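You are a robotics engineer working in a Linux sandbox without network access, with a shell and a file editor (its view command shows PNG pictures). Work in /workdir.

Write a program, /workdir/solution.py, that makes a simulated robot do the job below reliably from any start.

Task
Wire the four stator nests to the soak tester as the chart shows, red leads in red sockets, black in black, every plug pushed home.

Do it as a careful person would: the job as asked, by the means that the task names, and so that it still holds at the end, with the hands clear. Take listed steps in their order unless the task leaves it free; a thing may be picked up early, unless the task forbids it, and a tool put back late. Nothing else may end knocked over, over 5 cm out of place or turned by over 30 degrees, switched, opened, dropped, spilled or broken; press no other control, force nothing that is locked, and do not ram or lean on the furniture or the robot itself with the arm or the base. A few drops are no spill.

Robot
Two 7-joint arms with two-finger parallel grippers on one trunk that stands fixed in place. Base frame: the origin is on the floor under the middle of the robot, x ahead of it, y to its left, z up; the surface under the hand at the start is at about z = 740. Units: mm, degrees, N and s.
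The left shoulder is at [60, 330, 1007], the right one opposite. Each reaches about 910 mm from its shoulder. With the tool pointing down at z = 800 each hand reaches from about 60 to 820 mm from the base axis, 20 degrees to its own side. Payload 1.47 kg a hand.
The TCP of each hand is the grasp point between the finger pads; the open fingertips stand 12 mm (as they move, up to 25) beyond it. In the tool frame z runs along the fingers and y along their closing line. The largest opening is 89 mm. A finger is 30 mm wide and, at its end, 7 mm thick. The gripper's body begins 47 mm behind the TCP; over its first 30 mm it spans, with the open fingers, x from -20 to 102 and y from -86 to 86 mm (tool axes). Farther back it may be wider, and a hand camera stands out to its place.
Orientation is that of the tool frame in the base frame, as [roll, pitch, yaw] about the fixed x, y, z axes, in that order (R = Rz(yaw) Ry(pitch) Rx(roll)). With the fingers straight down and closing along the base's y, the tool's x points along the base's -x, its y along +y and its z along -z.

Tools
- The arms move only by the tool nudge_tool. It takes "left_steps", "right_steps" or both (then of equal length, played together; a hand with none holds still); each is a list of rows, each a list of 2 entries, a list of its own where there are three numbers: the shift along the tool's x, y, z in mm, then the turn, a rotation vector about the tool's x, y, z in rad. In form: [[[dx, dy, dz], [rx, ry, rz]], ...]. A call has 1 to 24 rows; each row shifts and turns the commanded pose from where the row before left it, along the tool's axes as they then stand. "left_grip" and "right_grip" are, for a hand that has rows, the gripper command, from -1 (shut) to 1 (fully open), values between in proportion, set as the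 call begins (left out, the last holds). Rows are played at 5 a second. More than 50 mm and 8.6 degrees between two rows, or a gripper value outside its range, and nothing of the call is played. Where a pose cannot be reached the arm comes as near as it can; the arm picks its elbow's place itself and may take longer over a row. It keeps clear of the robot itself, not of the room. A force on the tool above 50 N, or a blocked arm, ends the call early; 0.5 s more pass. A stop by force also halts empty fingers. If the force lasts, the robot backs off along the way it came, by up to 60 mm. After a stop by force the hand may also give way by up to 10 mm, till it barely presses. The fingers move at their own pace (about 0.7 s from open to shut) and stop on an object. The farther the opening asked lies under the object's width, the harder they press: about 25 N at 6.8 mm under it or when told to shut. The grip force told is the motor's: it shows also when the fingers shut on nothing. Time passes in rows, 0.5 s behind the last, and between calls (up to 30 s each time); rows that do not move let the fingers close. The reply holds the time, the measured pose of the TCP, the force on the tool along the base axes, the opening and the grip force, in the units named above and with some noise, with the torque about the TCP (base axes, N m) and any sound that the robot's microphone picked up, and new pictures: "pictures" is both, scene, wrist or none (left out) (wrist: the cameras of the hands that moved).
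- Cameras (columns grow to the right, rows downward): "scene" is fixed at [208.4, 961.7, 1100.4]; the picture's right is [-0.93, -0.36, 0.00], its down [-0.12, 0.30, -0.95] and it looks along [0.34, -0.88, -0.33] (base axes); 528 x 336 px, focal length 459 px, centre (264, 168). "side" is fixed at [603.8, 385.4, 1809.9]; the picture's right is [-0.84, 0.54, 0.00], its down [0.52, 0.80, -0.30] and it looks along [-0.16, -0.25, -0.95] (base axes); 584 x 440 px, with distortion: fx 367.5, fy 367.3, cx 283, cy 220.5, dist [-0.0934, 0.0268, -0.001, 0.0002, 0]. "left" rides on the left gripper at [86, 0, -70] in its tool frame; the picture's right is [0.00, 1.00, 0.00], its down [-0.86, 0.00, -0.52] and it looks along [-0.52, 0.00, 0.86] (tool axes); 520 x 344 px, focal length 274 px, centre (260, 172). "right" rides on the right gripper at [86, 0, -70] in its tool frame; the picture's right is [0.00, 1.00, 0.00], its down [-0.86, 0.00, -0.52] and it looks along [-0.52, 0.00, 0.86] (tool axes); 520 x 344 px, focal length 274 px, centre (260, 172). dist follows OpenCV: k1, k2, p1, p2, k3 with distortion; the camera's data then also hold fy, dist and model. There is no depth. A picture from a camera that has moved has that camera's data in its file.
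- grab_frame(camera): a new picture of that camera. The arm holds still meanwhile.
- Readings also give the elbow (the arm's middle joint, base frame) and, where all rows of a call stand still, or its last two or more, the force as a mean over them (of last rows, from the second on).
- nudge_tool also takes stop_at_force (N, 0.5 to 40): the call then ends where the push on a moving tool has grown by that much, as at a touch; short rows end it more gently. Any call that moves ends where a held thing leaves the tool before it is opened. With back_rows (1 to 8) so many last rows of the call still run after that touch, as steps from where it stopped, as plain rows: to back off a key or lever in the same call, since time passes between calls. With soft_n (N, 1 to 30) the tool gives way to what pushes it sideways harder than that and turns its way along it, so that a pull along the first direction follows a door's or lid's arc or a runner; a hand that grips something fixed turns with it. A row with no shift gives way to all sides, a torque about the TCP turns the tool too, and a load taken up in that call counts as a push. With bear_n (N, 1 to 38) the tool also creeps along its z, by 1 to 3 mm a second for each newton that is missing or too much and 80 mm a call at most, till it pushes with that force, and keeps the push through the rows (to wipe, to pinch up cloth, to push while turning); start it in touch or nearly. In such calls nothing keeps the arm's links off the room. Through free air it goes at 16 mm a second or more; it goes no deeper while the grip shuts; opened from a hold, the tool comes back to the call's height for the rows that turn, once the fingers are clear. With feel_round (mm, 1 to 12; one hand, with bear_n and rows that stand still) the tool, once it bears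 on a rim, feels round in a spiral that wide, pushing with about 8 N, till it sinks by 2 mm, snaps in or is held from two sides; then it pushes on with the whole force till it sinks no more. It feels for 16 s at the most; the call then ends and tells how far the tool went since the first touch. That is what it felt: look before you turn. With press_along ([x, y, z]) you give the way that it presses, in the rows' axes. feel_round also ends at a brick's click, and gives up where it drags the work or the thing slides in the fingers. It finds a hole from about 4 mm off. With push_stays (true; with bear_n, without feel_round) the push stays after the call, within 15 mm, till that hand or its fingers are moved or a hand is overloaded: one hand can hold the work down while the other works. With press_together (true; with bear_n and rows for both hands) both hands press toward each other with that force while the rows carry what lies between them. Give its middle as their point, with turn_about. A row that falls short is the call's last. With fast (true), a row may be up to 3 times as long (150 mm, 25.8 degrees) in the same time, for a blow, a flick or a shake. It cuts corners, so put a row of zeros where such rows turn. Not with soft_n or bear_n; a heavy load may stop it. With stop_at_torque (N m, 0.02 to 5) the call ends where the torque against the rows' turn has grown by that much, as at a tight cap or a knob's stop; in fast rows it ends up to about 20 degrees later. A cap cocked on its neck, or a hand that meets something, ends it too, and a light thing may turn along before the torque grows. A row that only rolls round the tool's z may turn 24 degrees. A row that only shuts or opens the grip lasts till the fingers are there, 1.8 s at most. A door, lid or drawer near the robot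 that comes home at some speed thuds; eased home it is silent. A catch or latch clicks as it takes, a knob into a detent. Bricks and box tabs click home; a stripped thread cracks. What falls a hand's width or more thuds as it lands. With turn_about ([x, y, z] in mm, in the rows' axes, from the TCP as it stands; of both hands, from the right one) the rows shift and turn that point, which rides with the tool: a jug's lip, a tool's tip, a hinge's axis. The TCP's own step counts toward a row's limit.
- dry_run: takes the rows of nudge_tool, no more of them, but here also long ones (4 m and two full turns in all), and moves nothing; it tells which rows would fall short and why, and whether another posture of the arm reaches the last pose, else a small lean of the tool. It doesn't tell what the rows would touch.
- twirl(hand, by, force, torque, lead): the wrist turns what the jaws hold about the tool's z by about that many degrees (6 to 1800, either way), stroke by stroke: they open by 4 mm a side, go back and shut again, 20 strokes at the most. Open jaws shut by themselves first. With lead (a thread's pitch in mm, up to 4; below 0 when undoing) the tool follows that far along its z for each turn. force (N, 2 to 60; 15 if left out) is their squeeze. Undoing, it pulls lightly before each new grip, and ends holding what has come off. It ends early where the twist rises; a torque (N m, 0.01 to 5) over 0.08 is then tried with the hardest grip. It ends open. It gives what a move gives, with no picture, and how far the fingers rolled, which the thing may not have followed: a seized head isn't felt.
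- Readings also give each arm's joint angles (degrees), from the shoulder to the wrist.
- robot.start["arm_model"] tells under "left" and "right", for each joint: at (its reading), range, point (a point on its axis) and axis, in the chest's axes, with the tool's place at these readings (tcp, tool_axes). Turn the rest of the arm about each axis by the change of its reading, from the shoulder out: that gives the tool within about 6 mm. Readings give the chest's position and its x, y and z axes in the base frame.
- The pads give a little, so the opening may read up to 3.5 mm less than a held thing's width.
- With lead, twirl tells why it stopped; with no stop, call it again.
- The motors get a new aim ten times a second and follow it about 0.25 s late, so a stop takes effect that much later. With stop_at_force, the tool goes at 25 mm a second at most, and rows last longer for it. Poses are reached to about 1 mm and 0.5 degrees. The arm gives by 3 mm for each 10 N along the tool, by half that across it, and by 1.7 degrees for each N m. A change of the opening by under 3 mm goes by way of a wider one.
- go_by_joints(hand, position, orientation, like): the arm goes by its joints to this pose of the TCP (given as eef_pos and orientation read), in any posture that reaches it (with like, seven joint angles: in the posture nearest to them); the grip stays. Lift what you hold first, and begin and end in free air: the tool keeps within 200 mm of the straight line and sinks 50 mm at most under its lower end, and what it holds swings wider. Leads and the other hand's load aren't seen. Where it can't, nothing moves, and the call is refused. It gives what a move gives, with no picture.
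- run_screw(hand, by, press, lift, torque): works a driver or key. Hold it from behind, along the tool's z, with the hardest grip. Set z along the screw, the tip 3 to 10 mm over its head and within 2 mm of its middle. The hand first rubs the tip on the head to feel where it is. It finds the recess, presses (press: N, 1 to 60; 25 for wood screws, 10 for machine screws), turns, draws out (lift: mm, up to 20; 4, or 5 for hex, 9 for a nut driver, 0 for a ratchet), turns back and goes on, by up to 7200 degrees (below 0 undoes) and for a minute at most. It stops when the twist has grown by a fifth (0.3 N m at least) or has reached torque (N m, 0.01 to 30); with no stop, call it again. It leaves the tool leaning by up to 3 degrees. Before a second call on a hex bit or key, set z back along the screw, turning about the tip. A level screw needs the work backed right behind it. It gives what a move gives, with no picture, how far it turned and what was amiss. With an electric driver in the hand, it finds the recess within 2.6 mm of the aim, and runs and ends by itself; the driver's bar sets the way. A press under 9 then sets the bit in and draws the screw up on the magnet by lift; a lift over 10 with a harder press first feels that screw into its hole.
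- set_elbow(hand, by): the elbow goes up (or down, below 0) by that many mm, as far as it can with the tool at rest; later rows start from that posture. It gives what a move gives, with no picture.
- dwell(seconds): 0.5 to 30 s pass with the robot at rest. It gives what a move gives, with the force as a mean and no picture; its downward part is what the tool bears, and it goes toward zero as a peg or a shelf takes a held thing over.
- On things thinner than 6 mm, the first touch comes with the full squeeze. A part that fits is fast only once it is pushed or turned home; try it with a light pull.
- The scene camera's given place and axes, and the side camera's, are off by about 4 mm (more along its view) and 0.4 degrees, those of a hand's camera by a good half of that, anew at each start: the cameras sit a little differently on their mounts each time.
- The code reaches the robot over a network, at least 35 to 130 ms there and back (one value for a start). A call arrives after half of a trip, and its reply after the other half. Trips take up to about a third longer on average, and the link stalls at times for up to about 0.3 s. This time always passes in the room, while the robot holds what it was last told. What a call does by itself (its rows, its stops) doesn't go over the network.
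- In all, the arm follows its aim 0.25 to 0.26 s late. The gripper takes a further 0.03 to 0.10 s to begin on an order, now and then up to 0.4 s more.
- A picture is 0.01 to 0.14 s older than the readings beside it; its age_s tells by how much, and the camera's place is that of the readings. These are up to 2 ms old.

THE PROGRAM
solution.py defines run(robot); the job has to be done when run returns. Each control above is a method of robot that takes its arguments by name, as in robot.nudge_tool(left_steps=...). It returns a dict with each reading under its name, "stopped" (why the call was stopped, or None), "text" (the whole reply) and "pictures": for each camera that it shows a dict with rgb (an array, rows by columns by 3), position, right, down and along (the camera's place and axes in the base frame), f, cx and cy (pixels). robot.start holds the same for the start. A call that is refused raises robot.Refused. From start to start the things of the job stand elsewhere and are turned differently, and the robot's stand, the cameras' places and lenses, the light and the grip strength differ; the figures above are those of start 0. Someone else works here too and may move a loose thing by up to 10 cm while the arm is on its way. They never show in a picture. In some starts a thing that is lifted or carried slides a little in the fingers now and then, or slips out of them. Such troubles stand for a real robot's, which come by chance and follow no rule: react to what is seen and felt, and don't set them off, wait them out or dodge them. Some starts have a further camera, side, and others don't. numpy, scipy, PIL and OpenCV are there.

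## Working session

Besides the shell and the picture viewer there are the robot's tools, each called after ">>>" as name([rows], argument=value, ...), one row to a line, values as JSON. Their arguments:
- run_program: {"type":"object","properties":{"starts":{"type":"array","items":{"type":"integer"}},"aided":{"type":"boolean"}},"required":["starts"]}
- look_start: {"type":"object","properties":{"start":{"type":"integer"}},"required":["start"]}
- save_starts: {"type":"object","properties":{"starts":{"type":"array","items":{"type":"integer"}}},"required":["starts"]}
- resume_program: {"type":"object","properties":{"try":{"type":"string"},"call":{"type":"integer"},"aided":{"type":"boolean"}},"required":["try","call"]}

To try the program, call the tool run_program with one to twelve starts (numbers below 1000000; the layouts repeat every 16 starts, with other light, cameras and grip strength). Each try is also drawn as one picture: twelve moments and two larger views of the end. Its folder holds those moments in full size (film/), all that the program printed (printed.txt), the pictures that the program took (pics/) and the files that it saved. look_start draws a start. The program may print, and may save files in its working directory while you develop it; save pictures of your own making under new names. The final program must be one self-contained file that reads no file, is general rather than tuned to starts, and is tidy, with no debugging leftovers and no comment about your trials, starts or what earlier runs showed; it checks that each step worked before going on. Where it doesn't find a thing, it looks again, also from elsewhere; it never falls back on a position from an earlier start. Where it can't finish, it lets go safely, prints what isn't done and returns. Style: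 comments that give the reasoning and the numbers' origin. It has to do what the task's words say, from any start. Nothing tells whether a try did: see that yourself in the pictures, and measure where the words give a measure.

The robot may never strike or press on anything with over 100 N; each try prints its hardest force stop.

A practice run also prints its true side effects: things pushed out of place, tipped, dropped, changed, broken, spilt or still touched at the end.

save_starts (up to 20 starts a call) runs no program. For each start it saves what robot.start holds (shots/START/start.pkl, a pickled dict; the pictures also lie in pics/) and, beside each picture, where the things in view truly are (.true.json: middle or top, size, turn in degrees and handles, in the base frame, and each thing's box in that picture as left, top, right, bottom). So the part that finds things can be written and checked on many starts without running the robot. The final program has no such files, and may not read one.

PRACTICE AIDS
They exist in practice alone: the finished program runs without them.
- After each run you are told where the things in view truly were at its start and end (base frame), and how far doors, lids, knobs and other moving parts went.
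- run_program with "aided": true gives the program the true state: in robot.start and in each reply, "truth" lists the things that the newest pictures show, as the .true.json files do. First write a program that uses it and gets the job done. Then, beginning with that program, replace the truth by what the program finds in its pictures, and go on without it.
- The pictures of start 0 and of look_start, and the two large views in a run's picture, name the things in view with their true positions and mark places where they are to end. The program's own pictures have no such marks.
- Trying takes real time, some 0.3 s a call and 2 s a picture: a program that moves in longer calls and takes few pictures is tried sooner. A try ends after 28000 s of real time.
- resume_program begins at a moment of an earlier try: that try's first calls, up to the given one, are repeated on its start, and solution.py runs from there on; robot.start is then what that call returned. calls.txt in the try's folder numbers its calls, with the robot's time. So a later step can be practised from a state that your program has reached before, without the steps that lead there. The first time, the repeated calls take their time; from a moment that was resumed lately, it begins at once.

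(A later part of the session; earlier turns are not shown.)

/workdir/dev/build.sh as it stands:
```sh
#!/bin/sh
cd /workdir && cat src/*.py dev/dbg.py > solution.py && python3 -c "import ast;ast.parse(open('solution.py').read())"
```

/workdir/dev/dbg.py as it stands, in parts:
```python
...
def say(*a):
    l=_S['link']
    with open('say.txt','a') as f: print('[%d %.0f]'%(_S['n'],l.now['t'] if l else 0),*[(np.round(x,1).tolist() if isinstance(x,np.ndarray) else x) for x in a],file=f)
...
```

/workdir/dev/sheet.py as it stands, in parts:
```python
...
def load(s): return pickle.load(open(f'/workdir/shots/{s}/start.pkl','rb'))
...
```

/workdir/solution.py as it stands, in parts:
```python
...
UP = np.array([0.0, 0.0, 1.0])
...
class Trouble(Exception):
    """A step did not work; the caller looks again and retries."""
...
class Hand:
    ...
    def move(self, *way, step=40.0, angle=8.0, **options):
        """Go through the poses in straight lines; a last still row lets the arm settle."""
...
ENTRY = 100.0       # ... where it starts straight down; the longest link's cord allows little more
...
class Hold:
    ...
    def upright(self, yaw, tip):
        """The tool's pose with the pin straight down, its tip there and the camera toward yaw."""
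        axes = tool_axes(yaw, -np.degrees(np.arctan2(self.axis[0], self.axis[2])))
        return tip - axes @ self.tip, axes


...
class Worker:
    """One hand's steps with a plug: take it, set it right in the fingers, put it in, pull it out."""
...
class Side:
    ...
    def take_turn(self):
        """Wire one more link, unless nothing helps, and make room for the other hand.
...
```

```bash
cd /workdir; cat src/e_plan.py; cat src/d_scene.py
```

```text
# ----------------------------------------------------------------- planning

LEAN = 60.0         # of the hand over the cord; its underside is then 15 over the bench
GRIP_BACK = 19.0    # of the fingers' lower corner behind the barrel's front: under 15 their other
                    # corner meets the box before the plug is home, over 22 the barrel sits askew
HOME = 13.7         # the least depth read for a pin that is home; the usual reading is 14.5 to 16.5
HOVER = 48.0        # of a pin over its socket: clear of the standing plugs' 38
ENTRY = 100.0       # ... where it starts straight down; the longest link's cord allows little more
HANG = 430.0        # of the TCP over the bench, for a lead to hang free from one plug
CLEAR = 225.0       # ... and for the hand to be over everything there, the cords' arches too


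def hand_surface():
    """Points on the fingers and on the rest of the hand, in tool axes, as measured in pictures."""
    fingers = [[x, side * (inner + y), z] for x in (-15, -5, 5, 15) for side in (1, -1)
               for inner in (PLUG_RADIUS, OPENING / 2)
               for y, z in ((0, 25), (7, 25), (8, 15), (10, 5), (14, -5), (18, -15), (26, -25))]
    knuckles = itertools.product((-8, 8), (-64, -52, 52, 64), (-33, -49, -65))
    body = [p for p in itertools.product((-38, -19, 0, 19, 38), np.linspace(-52, 52, 9), range(-45, -151, -15))
            if abs(p[0]) == 38 or abs(p[1]) == 52 or p[2] == -45]
    wrist = [46 * heading(a) + z * UP for a in range(0, 360, 20) for z in range(-165, -286, -20)]
    outline = ((-60, -80), (-60, -99), (-60, -118), (-48, -80), (96, -66), (84, -72), (72, -79),
               (102, -75), (107, -85), (58, -95), (45, -108))   # a box on the back, and the camera
    boxes = [[x, y, z] for x, z in outline for y in (-15, 0, 15)]
    return np.array(fingers, float), np.vstack([list(knuckles), body, wrist, boxes])


class Hold:
    """A plug in the fingers: its tip and the way its pin points, in tool axes."""

    def __init__(self, pose, tip, direction):
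        self.tip, self.axis = (tip - pose[0]) @ pose[1], direction @ pose[1]

    @staticmethod
    def usual():
        return Grasp(Plug(None, np.zeros(3), 0)).hold

    def points(self):
        return self.tip - np.arange(0, PIN + BARREL + RELIEF, 8)[:, None] * self.axis

    def upright(self, yaw, tip):
        """The tool's pose with the pin straight down, its tip there and the camera toward yaw."""
        axes = tool_axes(yaw, -np.degrees(np.arctan2(self.axis[0], self.axis[2])))
        return tip - axes @ self.tip, axes


class Grasp:
    """A way to take a lying plug. With a skew, the closing fingers turn the plug into line.
    Only the full lean gives a hold with which the plug can be put in."""

    def __init__(self, plug, lean=LEAN, skew=0.0):
        self.plug, self.lean, self.skew, self.yaw = plug, lean, skew, plug.yaw + skew
        self.opening = OPENING + abs(skew) / 4
        self.pin, axes = heading(self.yaw), tool_axes(self.yaw, lean)
        # The middle of the fingers' ends is over the same spot at every lean, their lower corner on the bench.
        ahead = BARREL / 2 - GRIP_BACK + FINGER_HALF * np.cos(np.radians(LEAN))
        ends = plug.middle + ahead * self.pin + (FINGER_HALF * abs(axes[2, 0]) - PLUG_RADIUS) * UP
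        self.pose = ends - FINGER_TIP * axes[:, 2], axes
        self.hold = Hold(self.pose, plug.middle + (BARREL / 2 + PIN) * self.pin, self.pin)

    def above(self, height, back=0.0):
        return self.pose[0] + height * UP - back * self.pin, self.pose[1]

    def clutter(self, survey):
        """How much of other leads lies where the fingers come down and close, 0 to 1."""
        first, last = (-18, 2) if self.lean > 30 else (-14, 18)
        along, across = np.mgrid[first:last, 10:int(self.opening / 2) + 9]
        beside = Plug(None, self.plug.middle, self.yaw)
        return max(survey.grid.sample(survey.leads, beside.point(along, side * across)).mean() for side in (1, -1))


class Planner:
    """Poses and ways for one hand that are within its reach and clear of the things about."""

    FINGERS, BODY = hand_surface()
    BALL = np.array([unit(p) for p in itertools.product((-1, 0, 1), repeat=3) if any(p)])

    def __init__(self, hand, ground):
        self.hand, self.ground, self.bench = hand, ground, ground.bench

    def room(self, pose, margin, points):
        return self.ground.room(pose[0] + points @ pose[1].T, margin).min()

    def arm_room(self, joints):
        """Of the wrist and the forearm, taken as balls of 60."""
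        points = self.hand.arm.forward(joints)[2]
        middles = points[5] + np.array([0, 0.2, 0.4])[:, None] * (points[3] - points[5])
        return self.ground.room(middles[:, None] + 60 * self.BALL, 16).min()

    def fits(self, pose, bend=-90):
        """Whether the hand can work there, the wrist bent by at least that; the fingertips may be down on a surface."""
        if self.room(pose, 8, self.BODY) < 4 or self.room(pose, 4, self.FINGERS) < -1:
            return False
        joints = self.hand.reach(pose)
        return joints is not None and joints[5] > np.radians(bend) and self.arm_room(joints) > 0

    def easy(self, pose):
        """Whether it fits with the wrist well bent and the forearm not turned over.
        A wrist that goes through its straight position comes down on the boxes."""
        return self.fits(pose, 22) and abs(self.hand.reach(pose)[4]) < np.radians(115)

    def through(self, stops, hold=None):
        """The way through the stops, if it is within reach and no tighter than at its ends; else None."""
        stops = stops[:1] + [b for a, b in zip(stops, stops[1:]) if np.any(a[0] != b[0])]
        points = np.vstack([self.FINGERS, self.BODY] + ([hold.points()] if hold else []))
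        wanted = min(12, self.room(stops[0], 16, points), self.room(stops[-1], 16, points)) - 1
        legs = list(zip(stops, stops[1:]))
        if any(self.room(pose, 4, points) < -1 or self.room(pose, 16, points) < wanted
               for leg in legs for pose in self.hand.between(*leg, 12, 5)):
            return None
        here = np.linalg.norm(stops[0][0] - self.hand.pose[0]) < 10
        start = self.hand.joints if here else self.hand.reach(stops[0])
        joints = None if start is None else self.hand.track(start, stops)
        if joints is None or any(self.arm_room(j) < 0 for j in joints[1:]):
            return None
        return [pose for leg in legs for pose in self.hand.between(*leg, 500, 45)]

    def route(self, start, goal, hold=None):
        """A way to the goal: straight, or else up, over and down, as low as will do; or None."""
        way = self.through([start, goal], hold)
        for rise in (0, 35, 70, 120, 190):
            level = max(start[0][2], goal[0][2]) + rise
            way = way or self.through([start, *[(np.append(p[:2], level), a) for p, a in (start, goal)], goal], hold)
        return way

    def approach(self, grasp):
        """A pose high over the plug, and one under it that shows the plug just past the fingertips; or None."""
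        if self.easy(grasp.pose) and self.easy(grasp.above(30)):
            for (height, back), nearer in itertools.product(((35, 45), (50, 25), (70, 0)), (0, 50, 100)):
                place, axes = look = grasp.above(height, back)
                high = np.array([place[0] - nearer, place[1], self.bench.floor + CLEAR]), axes
                if (self.fits(look) and self.easy(high) and self.through([high, look])
                        and self.route(look, grasp.above(15))):
                    return high, look
        return None

    def carries(self, grasp, down):
        """Whether a plug can be carried from one grasp to the other. The long way round would wind up its cord."""
        spin = self.hand.twist(down.pose[1]) - self.hand.twist(grasp.pose[1])
        return abs(spin) < 170 and self.easy(down.pose) and self.route(grasp.above(30), down.above(15), grasp.hold)

    def stances(self, socket, hold, best, avoid=()):
        """Headings of the camera with which the hand can push a plug home, the nearest to the best first."""
        found = []
        for twist in range(-210, 141, 10):
            yaw = self.hand.yaw(twist)
            home, entry = (hold.upright(yaw, self.bench.sockets[socket] + h * UP) for h in (-PIN, ENTRY))
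            if self.fits(home) and self.hand.reach(entry) is not None:
                # The camera had better not come down on a standing plug's cord.
                cost = abs(twist - best) / 60 + max(0.0, 8 - self.room(home, 16, self.BODY)) / 25
                found.append((cost + sum(abs(wrap(yaw - other)) < 25 for other in avoid), yaw))
        return [yaw for _, yaw in sorted(found)]

    def hanging(self, place):
        """A pose in which the held lead's other plug hangs over the place, 45 behind the TCP; or None."""
        for yaw in map(self.hand.yaw, (-100, -80, -60, -40)):
            pose = np.append(place[:2], self.bench.floor + HANG) + 45 * heading(yaw), tool_axes(yaw, LEAN)
            if self.hand.reach((pose[0] + [25, 0, 0], pose[1])) is not None:
                return pose
        return None


# ---------------------------------------------------------- what is around

RED, BLACK, METAL = 0, 1, 2   # the first two are also the parity of their sockets' columns


def table_blue(view):
    """The bench mat's blueness in this picture, whatever the camera's colour cast."""
    blue = blueness(view.rgb)[view.clear > 0]
    return max(float(np.percentile(blue, 80)), 0.12)


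def plug_stands(view, place, colour):
    """In a slanting view of a socket, from the colour where the barrel's top would be:
    1 for a plug, -1 for none, 0 where fingers or cords leave it open."""
    across = unit(np.cross(place - view.placed()[0], UP))
    rgb, seen = view.at(place + np.arange(20, 27)[:, None, None] * UP + np.arange(-4, 5)[:, None] * across)
    box, _ = view.at(place + 15 * np.array([heading(a) for a in range(0, 360, 15)]))
    red = redness(rgb) > 0.5
    lead = red | (rgb[..., 1] < 0.8 * np.percentile(box[:, 1], 65))
    own = red if colour == RED else lead & ~red
    return int(seen.all()) * (int(own.mean() > 0.8) - int(lead.mean() < 0.6 and own.mean() < 0.35))


def cord_side(view, hole, row):
    """0 if a socket's white ring is whole; else 1 or -1 for the side, along the row, where more of it is covered."""
    if socket_pixel(view, hole, 4) is not None:
        return 0
    spokes = np.array([heading(a) for a in np.arange(0, 360, 7.5)])
    green = view.at(hole + spokes[:, None] * (SOCKET_RADIUS + np.arange(0, 2, 0.5))[:, None])[0][..., 1].mean(1)
    return 1 if ramp(green / np.percentile(green, 75), 0.7, 0.45) @ spokes @ row > 0 else -1


class Ground:
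    """Heights over the bench: the boxes, whatever else stands there, and the plugs put in."""

    def __init__(self, bench):
        self.bench = bench
        self.grid = Grid.around(bench.middle, np.array([480, 820]), 4.0)
        self.fixed = bench.heights(self.grid.xy)
        self.things = np.zeros(self.grid.shape)
        self.table = np.ones(self.grid.shape, bool)
        self.standing = set()   # (row, column) of the sockets that hold a plug
        self._update()

    def _update(self):
        self.heights = np.maximum(self.fixed, self.things)
        for socket in self.standing:
            near = np.linalg.norm(self.grid.xy - self.bench.sockets[socket][:2], axis=2) < PLUG_RADIUS + 1
            self.heights[near] = BOX_HEIGHT + BARREL + RELIEF
        arches = self.heights + 25 * (self.heights == BOX_HEIGHT + BARREL + RELIEF)   # a cord rises from its plug
        self.grown = {margin: cv2.dilate(heights, disc(margin // 4))
                      for margin, heights in ((4, self.heights), (8, self.heights), (16, arches))}

    def note(self, socket, filled):
        (self.standing.add if filled else self.standing.discard)(socket)
        self._update()

    def carve(self, views):
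        """Whatever hides the blue mat in all views is a thing; it ends, at the most,
        at the height where a line of sight passes over it and meets the mat."""
        mats = [(blueness(v.rgb) > 0.55 * table_blue(v)).astype(np.float32) for v in views]
        sure = [cv2.erode(mat, disc(1)) for mat in mats]

        def free(points, masks):
            looks = [view.at(points, mask) for view, mask in zip(views, masks)]
            return np.any([(value > 0.9) & seen for value, seen in looks], axis=0)

        mat = free(self.grid.points(self.bench.floor), mats).astype(np.uint8)
        outline = cv2.convexHull(cv2.findNonZero(cv2.morphologyEx(mat, cv2.MORPH_OPEN, disc(3))))
        self.table = cv2.fillConvexPoly(np.zeros_like(mat), outline, 1) > 0
        ahead, left = self.bench.local(self.grid.xy)
        boxes = (np.abs(left) < self.bench.end + 50) & (np.abs(ahead - 38) < 170)
        hidden = cv2.morphologyEx((self.table & (mat == 0) & ~boxes).astype(np.uint8), cv2.MORPH_OPEN, disc(1))
        hidden = ndimage.binary_fill_holes(hidden).astype(np.uint8)
        hidden = cv2.morphologyEx(hidden, cv2.MORPH_OPEN, disc(5)) > 0   # leads make no patch 44 across
        hidden = cv2.dilate(hidden.astype(np.uint8), disc(3)).astype(bool) & (mat == 0) & ~boxes | hidden
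        self.things = np.zeros(self.grid.shape)
        for height in range(10, 360, 10):
            self.things[hidden] = height
            if height >= 190:   # only the chart behind the nests is taken to be taller
                hidden &= ahead > self.bench.row + 140
            if hidden.any():
                hidden[hidden] = ~free(self.grid.points(self.bench.floor + height)[hidden], sure)
        self._update()

    def room(self, points, margin):
        """Height of the points over what is under them or within the margin beside."""
        index = np.rint((points[..., :2] - self.grid.low) / self.grid.cell).astype(int)
        index = np.clip(index, 0, np.array(self.grid.shape) - 1)
        return points[..., 2] - self.bench.floor - self.grown[margin][index[..., 0], index[..., 1]]

    def shade(self, view, grid):
        """Cells of a grid on the bench that something hides from the view."""
        xy, eye = grid.xy[::3, ::3], view.placed()[0] - self.bench.floor * UP
        hidden = np.zeros(xy.shape[:2], bool)
        for level in (8, 18, 29, 40, 54, 67, 81, 120, 160):
            share = min((level - PLUG_RADIUS) / (eye[2] - PLUG_RADIUS), 1)
            hidden |= self.grid.sample(self.heights, xy + share * (eye[:2] - xy), order=0) > level
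        return np.kron(hidden, np.ones((3, 3), bool))[:grid.shape[0], :grid.shape[1]]


class Plug:
    """A lying plug: the middle of its barrel and the heading of its pin."""

    def __init__(self, colour, middle, yaw):
        self.colour, self.middle, self.yaw = colour, np.asarray(middle), wrap(yaw)
        self.score = 0.0                        # how well the pictures show it
        self.partner, self.cord = None, None    # the lead's other plug, and the way there

    def point(self, along, across=0.0):
        along, across = np.asarray(along)[..., None], np.asarray(across)[..., None]
        return self.middle + along * heading(self.yaw) + across * heading(self.yaw + 90)

    def matches(self, other, distance, angle):
        return np.linalg.norm(self.middle - other.middle) < distance and abs(wrap(self.yaw - other.yaw)) < angle

    def overlaps(self, other):
        apart = other.middle - self.middle
        return abs(apart @ heading(self.yaw)) < 24 and abs(apart @ heading(self.yaw + 90)) < 9


def plug_pattern():
    """Places (along, across) round a barrel's middle, and two sets of weights for its colour.
    The first counts it where only a barrel reaches and on the cord, and against it all round
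    those; the second tells how lopsided the barrel is, as a bare cord would fill one side."""
    along, across = np.mgrid[-42:43, -12:13].astype(float)
    side = np.abs(across)
    barrel, tail, pin = np.abs(along) < 14, along < -14, (along > 14) & (along < 26)
    rim = barrel & (side > 2) & (side < 6)
    parts = ((rim, 0.75),
             (barrel & (side > 7), -0.4),
             (tail & (side < 2), 0.25),
             (tail & (along > -30) & (side > 3) & (side < 8), -0.3),
             (pin & (side > 2) & (side < 8), -0.3),
             ((along > 29) & (side < 4), -0.25))
    weights = sum(weight * part / part.sum() for part, weight in parts)
    return along, across, np.stack([weights, 0.75 * rim * np.sign(across) / rim.sum()])


class Survey:
    """Maps, from above, of how much each millimetre looks like a red or a black lead."""

    ALONG, ACROSS, WEIGHTS = plug_pattern()

    def __init__(self, ground, views, middle, half):
        self.ground = ground
        self.grid = grid = Grid.around(middle, np.asarray(half), 1.0)
        self.level = ground.bench.floor + PLUG_RADIUS
        taken = ((ground.things > 0) | (ground.fixed > 0) | ~ground.table).astype(np.uint8)
        self.open = ground.grid.sample(cv2.dilate(taken, disc(1)), grid.xy, order=0) == 0
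        maps, seen = map(np.array, zip(*[self._look(view) for view in views]))
        near = np.array([np.linalg.norm(grid.points(self.level) - view.placed()[0], axis=2) ** -2
                         for view in views]) * seen
        self.seen = seen.any(0)
        self.mean = ((maps * near[:, None]).sum(0) / (near.sum(0) + 1e-12)).astype(np.float32)
        self.most = maps.max(0)
        self.leads = np.maximum(self.mean[RED], self.mean[BLACK])

    def _look(self, view):
        rgb, seen = view.at(self.grid.points(self.level))
        seen &= self.open & ~self.ground.shade(view, self.grid)
        usual = np.median(rgb[seen], axis=0) if seen.any() else 0
        around = cv2.medianBlur(np.where(seen[..., None], rgb, usual).astype(np.uint8), 41).astype(np.float32)
        light = rgb[..., 2] / (around[..., 2] + 1)
        tint = blueness(rgb) / np.maximum(blueness(around), 0.4 * table_blue(view))
        black = ramp(light, 1.1, 0.85) * ramp(tint, 0.8, 0.35)   # shadows are as dark, but stay blue
        red = redness(rgb) * ramp(-blueness(rgb), 0.0, 0.3)
        fringe = cv2.dilate(red, disc(2))   # red and blue blur into a dark grey
        metal = ramp(rgb[..., 1] / (around[..., 1] + 1), 1.15, 1.7) * (1 - red)
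        return np.stack([red, black * (1 - fringe), metal]) * seen, seen

    def _score(self, pose, colour):
        plug = Plug(colour, [*pose[:2], self.level], pose[2])
        values = self.grid.sample(self.mean[colour], plug.point(self.ALONG, self.ACROSS))
        match, lopsided = (self.WEIGHTS * values).sum((1, 2))
        return match - abs(lopsided)

    def _glint(self, plug):
        """Of the bare pin: it tells a plug's front from its back, and a plug from a shadow."""
        points = plug.point(np.arange(16, 27)[:, None], np.arange(-2, 3))
        return self.grid.sample(self.mean[METAL], points).max(1).mean()

    def plugs(self, colour, least=0.5):
        """The plugs of a colour, best first: sought every 15 degrees, then fitted."""
        offsets = np.moveaxis(np.indices((89, 89)) - 44, 0, -1)
        yaws, scores = np.arange(-180.0, 180.0, 15.0), []
        for yaw in yaws:
            index = [offsets @ heading(yaw)[:2] - self.ALONG[0, 0], offsets @ heading(yaw + 90)[:2] - self.ACROSS[0, 0]]
            match, lopsided = (cv2.filter2D(self.mean[colour], -1, ndimage.map_coordinates(w, index, order=1))
                               for w in self.WEIGHTS)
            scores.append(match - np.abs(lopsided))
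        scores = np.array(scores)
        best, found = scores.max(0), []
        for i, j in zip(*np.nonzero((best > least - 0.15) & (best == ndimage.maximum_filter(best, 9)))):
            first = np.append(self.grid.xy[i, j], yaws[scores[:, i, j].argmax()])
            simplex = first + np.vstack([np.zeros(3), np.diag([1.5, 1.5, 6.0])])
            fit = minimize(lambda pose: -self._score(pose, colour), first, method="Nelder-Mead",
                           options=dict(initial_simplex=simplex, xatol=0.1, fatol=1))
            for pose in (fit.x, fit.x + [0, 0, 180]):
                plug = Plug(colour, [*pose[:2], self.level], pose[2])
                plug.score = 0.75 * self._score(pose, colour) + 0.25 * self._glint(plug)
                found.append(plug)
        plugs = []
        for plug in sorted(found, key=lambda p: -p.score):
            if plug.score > least and not any(p.overlaps(plug) for p in plugs):
                plugs.append(plug)
        return plugs

    def busy(self, *gone):
        """How much of leads, or of anything but mat, lies round each place once these plugs and their cords are gone.
        A cord through the place counts 1, a plug on it 3; from 45 away they count an eighth of that."""
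        others = np.maximum(ramp(self.leads, 0.15, 0.7), 0.4 * ~self.open).astype(np.float32)
        lines = [line for p in gone if p for line in (p.point([-BARREL, BARREL])[:, :2], p.cord)]
        cells = [np.rint((line - self.grid.low)[:, ::-1]).astype(np.int32) for line in lines if line is not None]
        return 13 * cv2.GaussianBlur(cv2.polylines(others, cells, False, 0, 17), (0, 0), 22)

    def follow(self, plug, length):
        """Follow a plug's cord in steps of 4. After each step this gives the 400 likeliest
        ways, the best first, with their headings (radians) and their mean evidence."""
        own, other = self.most[plug.colour], self.most[1 - plug.colour]
        # What is hidden, or crossed by the other colour, speaks neither for nor against.
        own = cv2.GaussianBlur(ramp(own, 0.1, 0.7), (0, 0), 1.0)
        evidence = np.maximum(own, 0.45 * np.maximum(cv2.dilate(other, disc(2)), ~self.seen))
        bends = np.radians([0, -5, 5, -11, 11, -20, 20, -32, 32])
        ways = plug.point(-BARREL / 2 - RELIEF)[None, None, :2]
        angle, total = np.radians([plug.yaw + 180]), np.zeros(1)
        for step in range(1, int(length / 4)):
            parent = np.repeat(np.arange(len(ways)), len(bends))
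            angle = (angle[:, None] + bends).ravel()
            place = ways[parent, -1] + 4 * np.c_[np.cos(angle), np.sin(angle)]
            total = (total[:, None] - 1.5 * bends ** 2).ravel() + self.grid.sample(evidence, place, outside=0.45)
            order = np.argsort(-total)
            state = np.rint(np.c_[place / 3, wrap(np.degrees(angle)) / 12][order]).astype(int) @ [1, 1 << 12, 1 << 24]
            keep = order[np.sort(np.unique(state, return_index=True)[1])[:400]]
            ways = np.concatenate([ways[parent[keep]], place[keep, None]], axis=1)
            angle, total = angle[keep], total[keep]
            yield ways, angle, total / step

    def cords(self, plug, others):
        """For each of the others, the best way from this plug of about a cord's length: (evidence, way)."""
        best = [(0.0, None)] * len(others)
        for ways, angle, evidence in itertools.islice(self.follow(plug, CORD + 60), int((CORD - 50) / 4), None):
            for n, other in enumerate(others):
                there = np.linalg.norm(ways[:, -1] - other.point(-BARREL / 2 - RELIEF)[:2], axis=1) < 8
                there &= np.cos(angle - np.radians(other.yaw)) > 0.7
                if there.any() and evidence[there][0] > best[n][0]:
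                    best[n] = (evidence[there][0], ways[there][0])
        return best
```

```bash
cd /workdir; cat dev/pp.py | head -40; sh dev/build.sh; cat >> solution.py <<'EOF'

def _t(S):
    S.links=[((1,0),(1,4)),((1,1),(1,3)),((1,2),(0,0))]
    calls={'n':0}
    orig=Worker.put_in
    def put_in(self,socket,yaw):
        calls['n']+=1
        if calls['n'] in (3,5):
            self.hand.move(self.hold.upright(yaw, self.bench.sockets[socket] + ENTRY * UP))
            raise Trouble('forced')
        return orig(self,socket,yaw)
    Worker.put_in=put_in
    full=list(S.links)
    for k in (1,2,3):
        S.links=full[:k]
        S.take_turn()
RESUME=('020_start47',73,_t)
EOF
```

```text
import sys,re
# compact print of a run's printed.txt; -q: only the unusual lines; optional call range
q='-q' in sys.argv; A=[a for a in sys.argv[1:] if a!='-q']
runs=[a for a in A if not a.isdigit()]; R=[int(a) for a in A if a.isdigit()] or [0,99999]
for run in runs:
    lines=[]; cur=['',False]; lines.append(cur)
    def new(t,odd=False):
        global cur; cur=[t,odd]; lines.append(cur)
    def add(t,odd=False): cur[0]+=t; cur[1]|=odd
    for l in open(f'/workdir/runs/{run}/say.txt' if __import__('os').path.exists(f'/workdir/runs/{run}/say.txt') else f'/workdir/runs/{run}/printed.txt'):
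        l=l.rstrip().replace('np.float64','').replace('.0,',',').replace('.0]',']').replace('60.0','60').replace('the commanded pose is now the measured one','').replace(', ',',')
        m=re.match(r'\[(\d+) (\d+)\] (\S+)(.*)',l)
        if not m:
            if not l.startswith((' ','left hand:','right hand:','TRUTH','the chart says A to 2,B to 4,C to 1,D to 3')): new(l[:160],True)
            continue
        n,t,k,r=m.groups()
        if not R[0]<=int(n)<=R[1]: continue
        v=[float(x) for x in re.findall(r'-?\d[\d.]*',r)]
        if k=='close':
            if abs(v[0])+abs(v[1])>5 or abs(v[3])>8 or v[4]<0.6: add(' close'+r,True)
        elif k=='touch':
            if abs(v[0])>1.5: add(' touch'+r,True)
        elif k=='slip': add(' s%g'%v[0]+('(c%g)'%v[1] if v[1]<1.0 else '')+('/%g'%v[2] if abs(v[2]-12.3)>0.7 else ''),abs(v[0])>5 or v[1]<1.0 or cur[0].count(' s')>2)
        elif k in('TAKE','FETCH','ASIDE'): new(f'{n} {k}'+r.replace(' 60 0 ',' ').replace(' cl 0.0 ',' ').removesuffix(' cl 0.0')[:150]+getattr(sys,'_l','')); sys._l=''
        elif k in('TROUBLE','PULL','!!'): new(f'{n} {k}'+r[:170],True)
        elif k=='loose':
            if r.count('(')!=1: new(f'{n} loose'+r,True)
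            else: sys._l=' d%d/%d'%(v[0],v[1])
        elif k=='SPREAD': add(' SP'+r.split(' top')[0])
        elif k=='CARRY': add(' >'+r[:-2].replace('.0','').replace(' psi',''))
        elif k=='push':
            if v[0]<10: sys._k=0; add(f' f{n}[%g,%g]'%(v[1],v[2])+'!'*('True' in r),v[1]>3 or not 7<v[2]<17)
            else: sys._k+=1; add(' %g'%v[2]+'?'*('False' in r),'False' in r or (sys._k%2==0 and not 14.3<v[2]<17.5))
        elif k=='Z':
            if v[-1]: add(' Z'+r,True)
        elif k=='votes':
            if (('True' in r) and sum(v[2:])<2) or (('False' in r) and sum(v[2:])>-1): new(f'{n} votes'+r,('True' in r)==(sum(v[2:])<1))
        elif k!='look': add(f' {k}'+r,True)
    print('==',run); print('\n'.join(t for t,odd in lines if t and (odd or not q)))
```

>>> resume_program(try="020_start47", call=73, aided=true)

```text
start 47: the program ran to its end; ended at 817 s after 459 calls; force stops 0; side effects: none; picture: runs/025_start47/film.png
truly, at the start (base frame, mm): red lead middle [381.0, 480.0, 743.0]; red plug middle [400.0, 372.0, 746.0], turned -163.0 degrees; red plug middle [436.0, 385.0, 746.0], turned -163.0 degrees; black lead middle [432.0, -350.0, 743.0]; black plug middle [428.0, -240.0, 746.0], turned -14.0 degrees; black plug middle [465.0, -245.0, 746.0], turned -180.0 degrees; red lead middle [526.0, -316.0, 743.0]; red plug middle [504.0, -209.0, 746.0], turned -172.0 degrees; red plug middle [542.0, -208.0, 746.0], turned -144.0 degrees; black lead middle [499.0, 425.0, 743.0]; black plug middle [517.0, 317.0, 746.0], turned -168.0 degrees; black plug middle [553.0, 330.0, 746.0], turned 29.0 degrees; red lead middle [581.0, 516.0, 744.0]; red plug middle [559.0, 414.0, 746.0], turned -173.0 degrees; red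 plug middle [602.0, 403.0, 746.0], turned -178.0 degrees; black lead middle [659.0, -319.0, 743.0]
truly, at the end (base frame, mm): red lead middle [662.0, 151.0, 823.0]; red plug middle [617.0, 47.0, 782.0], turned 138.0 degrees; red plug middle [617.0, 243.0, 782.0], turned -131.0 degrees; black lead middle [432.0, -350.0, 743.0]; black plug middle [428.0, -240.0, 746.0], turned -14.0 degrees; black plug middle [465.0, -245.0, 746.0], turned -180.0 degrees; red lead middle [526.0, -316.0, 743.0]; red plug middle [504.0, -209.0, 746.0], turned -172.0 degrees; red plug middle [542.0, -208.0, 746.0], turned -144.0 degrees; black lead middle [674.0, 147.0, 824.0]; black plug middle [617.0, 97.0, 782.0], turned 149.0 degrees; black plug middle [617.0, 195.0, 782.0], turned -150.0 degrees; red lead middle [522.0, 170.0, 811.0]; red plug middle [504.0, 243.0, 782.0], turned 10.0 degrees; red plug middle [617.0, 145.0, 782.0], turned 99.0 degrees; black lead middle [659.0, -319.0, 743.0]
left hand: the plug sits askew in the fingers
left hand: forced
left hand: forced
TRUTH  r0 b0 r0 b0 r0 -- -- -- | r0 -- -- -- -- -- -- -- |
real 1129 s, cpu 59
```

```bash
cd /workdir; python3 dev/pp.py 025_start47
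```

```text
== 025_start47
79 TAKE [435,387] -70 s0.25 SP [714,511] 70 286 0.6 > red A 170 f105[1.7,6.1] 13? 13.6? Z redA 4 wipe 2 -5.1 to 18 1.0 f121[17.9,18.3]
124 TROUBLE the plug sits askew in the fingers AWAY [608,339,787] 240
144 FETCH [582,327] -153 20 0 to [600,323] -120.0 s5.5 s4 s2.5 s4 s3.25 s1.25 SP [433,461] 130 286 0.8 > red A -160 wipe 2 -0.4 to 6 0.2 f202[2.1,11.7] 15.3 15.4
215 TAKE [501,422] 144 cl 0.11 d214/78 touch 2.6 s0.5 > red C 170
232 TROUBLE forced AWAY [428,446,784] 104
254 TAKE [448,436] 97 cl 0.01 d257/45 s0.75 > red C -160 f276[3.8,11.4] 15.7 15.7
297 TAKE [553,330] -70 s-2.5 s-0.5 SP [474,442] 120 286 0.0 > black A 170
322 TROUBLE forced AWAY [550,340,783] -60
343 TAKE [562,324] -74 s-4.25 s0.75 SP [434,413] 130 286 0.3 > black A -160 f372[1.2,7] 13.5 13.8
385 TAKE [446,382] 154 d255/33 s-0.75 > black B 170 f406[3,10.9] 15.3 15.3
427 TAKE [602,405] -90 cl 0.01 s1 SP [519,413] 110 286 0.2 > red B 110 f450[1.3,11.1] 15.7 15.9
464 FETCH [510,359] 104 20 0 to [520,423] 105.0 d240/55 s-8.25 s-2.5 s0.25 > red 1 40 f504[0.6,9.9] 14.8 14.8
```

View /workdir/runs/025_start47/end.png

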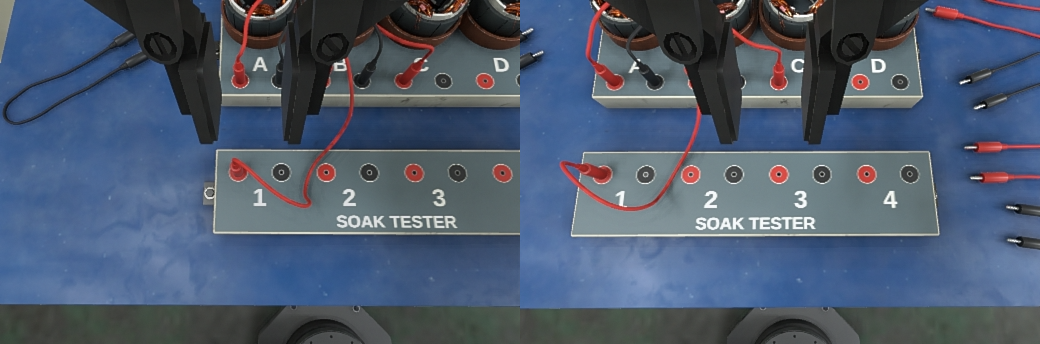

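```bash
cd /workdir; sed -n '/^9[5-9] /p;/^1[0-3][0-9] /p' runs/025_start47/log.txt | grep -v ' dry ok' | cut -c1-200; grep -E '^\[(10[0-9]|11[0-9]|12[0-9]) ' runs/025_start47/say.txt; ls runs/025_start47/v0[01]*.pkl | head -30; cat dev/vv.py
```

```text
95 95.9 nudge l n=13 [757.1, 510.0, 1167.5] [179.9, -60.1, -40.0] F[0.2, 0.3, -1.0] w12.4 J[-1, 41, -54, 60, 92, 88, -86] 
97 101.5 nudge l n=24 [626.4, 287.3, 909.2] [179.8, 7.4, -152.6] F[-0.3, 0.1, -0.9] w12.4 J[60, 34, -65, 104, 32, 57, -168] 
98 103.5 nudge l n=7 [599.3, 248.4, 864.7] [-179.9, 30.0, 170.0] F[-0.6, 0.5, 0.2] w12.4 J[-6, 11, 13, 136, -8, 3, -175] 
100 104.7 nudge l n=3 [598.0, 246.3, 820.3] [179.5, 30.0, 169.8] F[0.9, -0.4, 0.0] w12.4 J[1, 18, 4, 136, -27, -4, -159] 
101 105.6 nudge l n=2 [598.0, 247.2, 817.1] [-179.9, 29.8, 170.1] F[0.6, 0.0, 0.6] w12.4 J[-1, 18, 5, 136, -27, -4, -159] 
102 106.6 nudge l n=2 [598.1, 244.9, 817.0] [-179.9, 29.8, 170.1] F[0.8, 0.0, -0.1] w12.4 J[0, 18, 4, 136, -27, -4, -159] 
103 107.5 nudge l n=2 [596.4, 245.6, 818.7] [-179.7, 30.3, 170.2] F[0.1, -0.7, -0.2] w12.4 J[0, 18, 4, 136, -27, -5, -159] 
104 108.5 nudge l n=2 [596.9, 246.5, 817.8] [179.5, 30.0, 169.8] F[-0.1, 0.5, -0.2] w12.4 J[2, 18, 3, 136, -27, -4, -159] 
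105 125.6 nudge l n=3 [598.9, 246.2, 811.1] [179.9, 30.3, 168.0] F[0.4, 2.6, 4.4] w11.7 J[-3, 20, 6, 135, -32, -5, -157] 
106 130.3 nudge l n=3 [604.4, 244.8, 803.9] [-179.8, 31.1, 168.7] F[-1.2, 0.9, 0.7] w12.5 J[1, 22, 2, 134, -33, -8, -155] stopped in row 3 (left hand): it sank and bears again, or is held from two sid
107 147.4 nudge l n=3 [605.3, 245.4, 803.3] [-179.6, 31.3, 167.5] F[-1.6, -0.1, 6.6] w12.5 J[-3, 22, 4, 133, -40, -8, -151] 
109 149.6 nudge l n=8 [605.6, 245.9, 824.4] [-179.6, 31.3, 168.6] F[-0.1, -0.8, 0.6] w12.5 J[-9, 19, 11, 134, -39, -4, -151] 
110 150.9 nudge l n=4 [597.1, 245.2, 916.6] [179.6, 29.9, 169.9] F[1.1, -0.1, 0.6] w12.5 J[-38, 5, 46, 135, -11, 12, -173] 
111 153.2 nudge l n=7 [582.5, 246.3, 823.8] [-179.9, 29.9, 170.2] F[-0.5, 0.1, 0.3] w12.5 J[-22, 18, 22, 134, -62, 1, -130] 
112 155.1 nudge l n=7 [582.7, 247.8, 812.3] [-179.8, 29.8, 170.2] F[-0.3, -0.2, 0.1] w12.5 J[-17, 19, 17, 132, -68, -1, -124] 
113 156.1 nudge l n=2 [584.2, 246.0, 812.4] [-179.8, 29.8, 170.2] F[0.4, 0.7, -0.3] w12.5 J[-17, 20, 17, 132, -68, -1, -124] 
114 157.0 nudge l n=2 [584.0, 244.8, 814.4] [179.8, 30.5, 170.0] F[0.3, -0.3, 0.3] w12.5 J[-14, 19, 14, 132, -72, -1, -120] 
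115 158.0 nudge l n=2 [583.4, 247.1, 812.8] [-179.8, 29.8, 169.8] F[0.4, -0.4, -0.8] w12.5 J[-18, 20, 17, 132, -68, -1, -125] 
116 158.9 nudge l n=2 [583.6, 245.0, 813.1] [179.6, 30.0, 170.0] F[0.5, -0.4, 0.4] w12.5 J[-15, 19, 15, 132, -70, -1, -122] 
117 161.0 nudge l n=8 [615.4, 246.2, 813.2] [179.6, 30.0, 169.9] F[-0.2, 0.4, 0.4] w12.5 J[-19, 24, 20, 127, -63, 3, -130] 
118 162.0 nudge l n=2 [596.6, 245.4, 814.0] [-179.8, 29.8, 170.2] F[-1.1, 0.1, 0.0] w12.5 J[-19, 21, 19, 130, -65, 1, -128] 
119 162.9 nudge l n=2 [598.1, 246.1, 812.3] [179.9, 30.5, 170.0] F[-0.1, -0.2, -0.2] w12.5 J[-16, 21, 16, 130, -68, 0, -124] 
120 163.9 nudge l n=2 [596.9, 246.6, 813.4] [-179.9, 29.7, 169.8] F[-0.3, -0.7, 1.0] w12.5 J[-19, 21, 20, 130, -64, 1, -129] 
121 182.0 nudge l n=3 [580.7, 252.2, 794.0] [-179.7, 29.9, 171.1] F[-0.2, 0.0, 0.4] w12.5 J[-7, 22, 4, 129, -83, -4, -108] 
123 184.2 nudge l n=8 [580.8, 251.6, 818.0] [-179.7, 29.9, 171.2] F[-0.8, -0.8, 0.5] w12.5 J[-18, 18, 17, 134, -65, -1, -126] 
124 185.6 nudge l n=4 [598.7, 245.6, 911.8] [-179.8, 29.9, 169.9] F[0.3, 0.0, -1.1] w12.5 J[-53, 9, 60, 134, -23, 13, -165] 
126 190.0 nudge l n=18 [608.4, 338.7, 786.7] [179.9, -60.0, -119.9] F[0.0, -0.1, 0.6] w12.5 J[-36, 75, 40, 52, 5, 101, -128] 
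127 191.3 nudge l n=7 [609.0, 338.9, 780.0] [179.9, -59.9, -119.9] F[0.1, -1.1, 1.6] w12.5 J[-35, 76, 40, 51, 5, 101, -128] stopped in row 4 (left hand): the force on the tool changed by as much as wa
128 192.4 nudge l n=1 [609.0, 339.8, 778.8] [179.9, -59.9, -119.9] F[-0.8, -0.2, 0.3] w28.3 J[-35, 76, 40, 51, 5, 101, -128] 
130 193.8 nudge l n=4 [617.6, 359.4, 850.2] [180.0, -59.9, -120.0] F[0.1, 0.8, -0.4] w28.3 J[-34, 74, 41, 41, 7, 111, -124] 
132 196.1 nudge l n=4 [617.3, 359.1, 964.7] [-179.6, -59.9, -119.9] F[0.6, -0.1, 0.5] w28.3 J[-26, 71, 29, 22, 22, 127, -118] 
133 198.6 go_by l n=0 [422.3, 448.3, 965.5] [-179.6, -31.0, -110.2] F[-0.2, 0.0, 0.0] w28.3 J[11, 2, -42, 116, 21, 88, -147] 
134 199.6 nudge l n=2 [423.7, 447.8, 965.7] [179.8, -30.9, -109.9] F[-1.4, -0.4, -0.2] w28.3 J[11, 3, -42, 115, 20, 88, -146] 
137 201.8 nudge l n=8 [677.6, 450.8, 965.2] [179.5, -31.4, -69.8] F[-0.5, 0.0, 0.2] w28.3 J[4, 38, -39, 76, 54, 85, -111] 
[105 126] push 6 [1.7, 6.1] False
[106 130] push 18 [8.0, 13.0] False
[107 147] push 18 [8.9, 13.6] False
[108 147] Z redA 4
[108 147] look 108
[112 155] wipe 2 -5.1
[117 161] to 18 1.0
[121 182] push 6 [17.9, 18.3] False
[122 182] look 122
[124 186] TROUBLE the plug sits askew in the fingers
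[126 190] AWAY [608.0, 339.0, 787.0] 240
runs/025_start47/v0076.pkl
runs/025_start47/v0079.pkl
runs/025_start47/v0083.pkl
runs/025_start47/v0090.pkl
runs/025_start47/v0099.pkl
runs/025_start47/v0108.pkl
runs/025_start47/v0122.pkl
runs/025_start47/v0135.pkl
runs/025_start47/v0138.pkl
runs/025_start47/v0141.pkl
runs/025_start47/v0144.pkl
runs/025_start47/v0148.pkl
runs/025_start47/v0165.pkl
runs/025_start47/v0169.pkl
runs/025_start47/v0173.pkl
runs/025_start47/v0177.pkl
runs/025_start47/v0181.pkl
runs/025_start47/v0185.pkl
runs/025_start47/v0193.pkl
import pickle,glob,cv2,sys,numpy as np
sys.path.insert(0,'/workdir/dev'); from mont import mont
# vv.py cols scale run n n run n ...
def near(run,n):
    fs=sorted(glob.glob(f'/workdir/runs/{run}/v[0-9]*.pkl')); ns=[int(f[-8:-4]) for f in fs]; k=max(i for i,m in enumerate(ns) if m<=n)
    i=pickle.load(open(fs[k],'rb'))['rgb'][...,::-1].copy(); cv2.putText(i,f'{run[9:]} {ns[k]}',(3,16),0,0.6,(0,255,255),2); return i
L=[]
for a in sys.argv[3:]:
    if a.isdigit(): L.append(near(run,int(a)))
    else: run=a
mont(L,int(sys.argv[1]),'/workdir/out/m.png',float(sys.argv[2]))
```

```bash
cd /workdir; cat > dev/t31.py <<'EOF'
import re,glob,sys,numpy as np
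rows=[]
for d in sorted(sum([glob.glob('runs/%s_*'%r) for r in sys.argv[1:]],[])):
    log={}
    for l in open(d+'/log.txt'):
        m=re.match(r'(\d+) ([\d.]+) \S+ (\w) .*J(\[.*?\])',l)
        if m: log[int(m[1])]=(m[3],eval(m[4]))
    last=None
    for l in open(d+'/say.txt'):
        m=re.match(r'\[(\d+) \d+\] CARRY (\w+ \w) psi (\S+)',l)
        if m: last=[d[5:],m[2],float(m[3]),int(m[1]),[]]; rows.append(last)
        m=re.match(r'\[(\d+) \d+\] push (\d+) \[(.*), (.*)\] (\w+)',l)
        if m and last: last[4].append((int(m[1]),int(m[2]),float(m[3]),float(m[4]),m[5]=='True',log[int(m[1])]))
import collections
by=collections.defaultdict(list)
for r in rows:
    if not r[4]: continue
    p=r[4][0]; ok=len(r[4])<=3 and r[4][-1][4]
    by[(p[5][0],r[1],r[2])].append((p[5][1][5],p[5][1][6],p[5][1][4],ok,r[4][-1][2],r[0],p[0]))
for k in sorted(by):
    v=by[k]; print(k,len(v),'J6',min(x[0] for x in v),max(x[0] for x in v),'J7',min(x[1] for x in v),max(x[1] for x in v),'side max',max(x[4] for x in v),[(x[5],x[6],x[0]) for x in v if not x[3]])
EOF
python3 dev/t31.py 024
```

```text
('l', 'black 1', -180.0) 1 J6 10 10 J7 -75 -75 side max 2.2 []
('l', 'black 1', -170.0) 7 J6 0 14 J7 -96 -61 side max 3.6 []
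('l', 'black 1', -160.0) 2 J6 12 21 J7 -91 -69 side max 3.3 []
('l', 'black 1', -140.0) 1 J6 33 33 J7 -67 -67 side max 2.3 []
('l', 'black 1', 160.0) 1 J6 5 5 J7 -109 -109 side max 2.9 []
('l', 'black 2', 150.0) 1 J6 22 22 J7 -100 -100 side max 2.7 []
('l', 'black 2', 160.0) 7 J6 -15 22 J7 -161 -64 side max 3.8 []
('l', 'black 2', 170.0) 2 J6 4 17 J7 -92 -90 side max 3.1 []
('l', 'black A', -180.0) 1 J6 -2 -2 J7 -151 -151 side max 4.9 []
('l', 'black A', -170.0) 1 J6 2 2 J7 -145 -145 side max 3.7 []
('l', 'black A', -160.0) 3 J6 8 30 J7 -138 -81 side max 3.5 []
('l', 'black A', -140.0) 1 J6 22 22 J7 -101 -101 side max 2.2 []
('l', 'black A', 170.0) 6 J6 -13 5 J7 -172 -161 side max 5.7 []
('l', 'black C', -180.0) 1 J6 16 16 J7 -128 -128 side max 3.3 []
('l', 'black C', -170.0) 9 J6 13 60 J7 -124 -79 side max 5.0 [('024_start107', 548, 22), ('024_start107', 826, 24)]
('l', 'black C', -160.0) 1 J6 70 70 J7 -74 -74 side max 3.5 []
('l', 'black C', -120.0) 1 J6 72 72 J7 -80 -80 side max 0.8 [('024_start107', 1018, 72)]
('l', 'black C', 160.0) 1 J6 38 38 J7 -114 -114 side max 4.3 [('024_start107', 734, 38)]
('l', 'red 1', -170.0) 9 J6 -10 8 J7 -145 -58 side max 4.1 []
('l', 'red 1', -160.0) 1 J6 16 16 J7 -68 -68 side max 2.4 []
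('l', 'red 2', 150.0) 2 J6 19 20 J7 -124 -122 side max 4.7 []
('l', 'red 2', 160.0) 8 J6 -16 24 J7 -155 -32 side max 5.0 []
('l', 'red A', 150.0) 2 J6 7 21 J7 -175 -155 side max 4.7 []
('l', 'red A', 160.0) 8 J6 -13 24 J7 -168 -131 side max 4.1 []
('l', 'red C', -170.0) 9 J6 7 77 J7 -136 -73 side max 4.8 []
('l', 'red C', -160.0) 1 J6 72 72 J7 -74 -74 side max 4.0 [('024_start100', 129, 72)]
('r', 'black 3', -160.0) 9 J6 4 21 J7 -127 -83 side max 5.6 []
('r', 'black 4', 140.0) 1 J6 38 38 J7 -73 -73 side max 2.6 []
('r', 'black 4', 160.0) 4 J6 15 30 J7 -105 -72 side max 3.8 []
('r', 'black 4', 170.0) 6 J6 8 25 J7 -147 -66 side max 3.1 []
('r', 'black B', -180.0) 1 J6 72 72 J7 -83 -83 side max 6.7 [('024_start105', 206, 72)]
('r', 'black B', -160.0) 1 J6 16 16 J7 -152 -152 side max 30.2 [('024_start107', 386, 16)]
('r', 'black B', 150.0) 1 J6 47 47 J7 -94 -94 side max 3.8 []
('r', 'black B', 160.0) 4 J6 40 55 J7 -109 -96 side max 3.1 []
('r', 'black B', 170.0) 6 J6 23 48 J7 -112 -106 side max 6.0 [('024_start100', 207, 32), ('024_start107', 239, 37)]
('r', 'black D', -180.0) 2 J6 9 11 J7 -150 -147 side max 4.9 []
('r', 'black D', -160.0) 6 J6 -10 4 J7 -175 -155 side max 8.4 []
('r', 'black D', -150.0) 1 J6 12 12 J7 -123 -123 side max 3.0 []
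('r', 'red 3', -170.0) 1 J6 20 20 J7 -101 -101 side max 3.1 []
('r', 'red 3', -160.0) 6 J6 4 14 J7 -128 -85 side max 5.5 []
('r', 'red 3', -150.0) 2 J6 8 20 J7 -115 -100 side max 5.2 []
('r', 'red 4', -170.0) 1 J6 4 4 J7 -87 -87 side max 2.7 []
('r', 'red 4', -160.0) 2 J6 -7 -5 J7 -164 -136 side max 3.5 []
('r', 'red 4', 100.0) 2 J6 72 74 J7 -54 -47 side max 0.8 []
('r', 'red 4', 130.0) 1 J6 43 43 J7 -90 -90 side max 1.1 []
('r', 'red 4', 160.0) 6 J6 20 35 J7 -105 -68 side max 4.2 []
('r', 'red 4', 170.0) 6 J6 14 27 J7 -100 -65 side max 5.2 []
('r', 'red B', -180.0) 9 J6 22 45 J7 -127 -113 side max 5.5 []
('r', 'red B', -160.0) 3 J6 18 22 J7 -152 -141 side max 8.7 [('024_start109', 598, 18), ('024_start109', 861, 22), ('024_start109', 1222, 22)]
('r', 'red B', 170.0) 3 J6 44 47 J7 -117 -104 side max 4.2 [('024_start109', 729, 47), ('024_start109', 1018, 46), ('024_start109', 1370, 44)]
('r', 'red D', -180.0) 2 J6 6 10 J7 -154 -135 side max 3.7 []
('r', 'red D', -170.0) 9 J6 -1 60 J7 -152 -96 side max 13.2 [('024_start104', 805, 6), ('024_start104', 1119, 60), ('024_start104', 1420, 10), ('024_start104', 1852, 2), ('024_start104', 2189, 7)]
('r', 'red D', -150.0) 1 J6 5 5 J7 -160 -160 side max 3.9 []
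('r', 'red D', -90.0) 1 J6 45 45 J7 78 78 side max 6.3 [('024_start104', 2341, 45)]
('r', 'red D', 110.0) 3 J6 77 81 J7 -61 -56 side max 1.4 [('024_start104', 1209, 77), ('024_start104', 1559, 81), ('024_start104', 2026, 77)]
('r', 'red D', 140.0) 1 J6 52 52 J7 -77 -77 side max 0.9 [('024_start104', 1283, 52)]
('r', 'red D', 160.0) 6 J6 21 69 J7 -122 -70 side max 10.7 [('024_start104', 899, 68), ('024_start104', 1716, 27), ('024_start104', 1937, 69)]
```

```bash
cd /workdir; python3 dev/vv.py 3 1 025_start47 99 108 122; python3 -c "
import pickle
s=pickle.load(open('shots/0/start.pkl','rb')); print(s['arm_model']['left']['range'])"
```

```text
[[-175.0, 175.0], [-116.0, 118.0], [-175.0, 175.0], [-3.0, 181.0], [-175.0, 175.0], [-95.0, 178.0], [-175.0, 175.0]]
```

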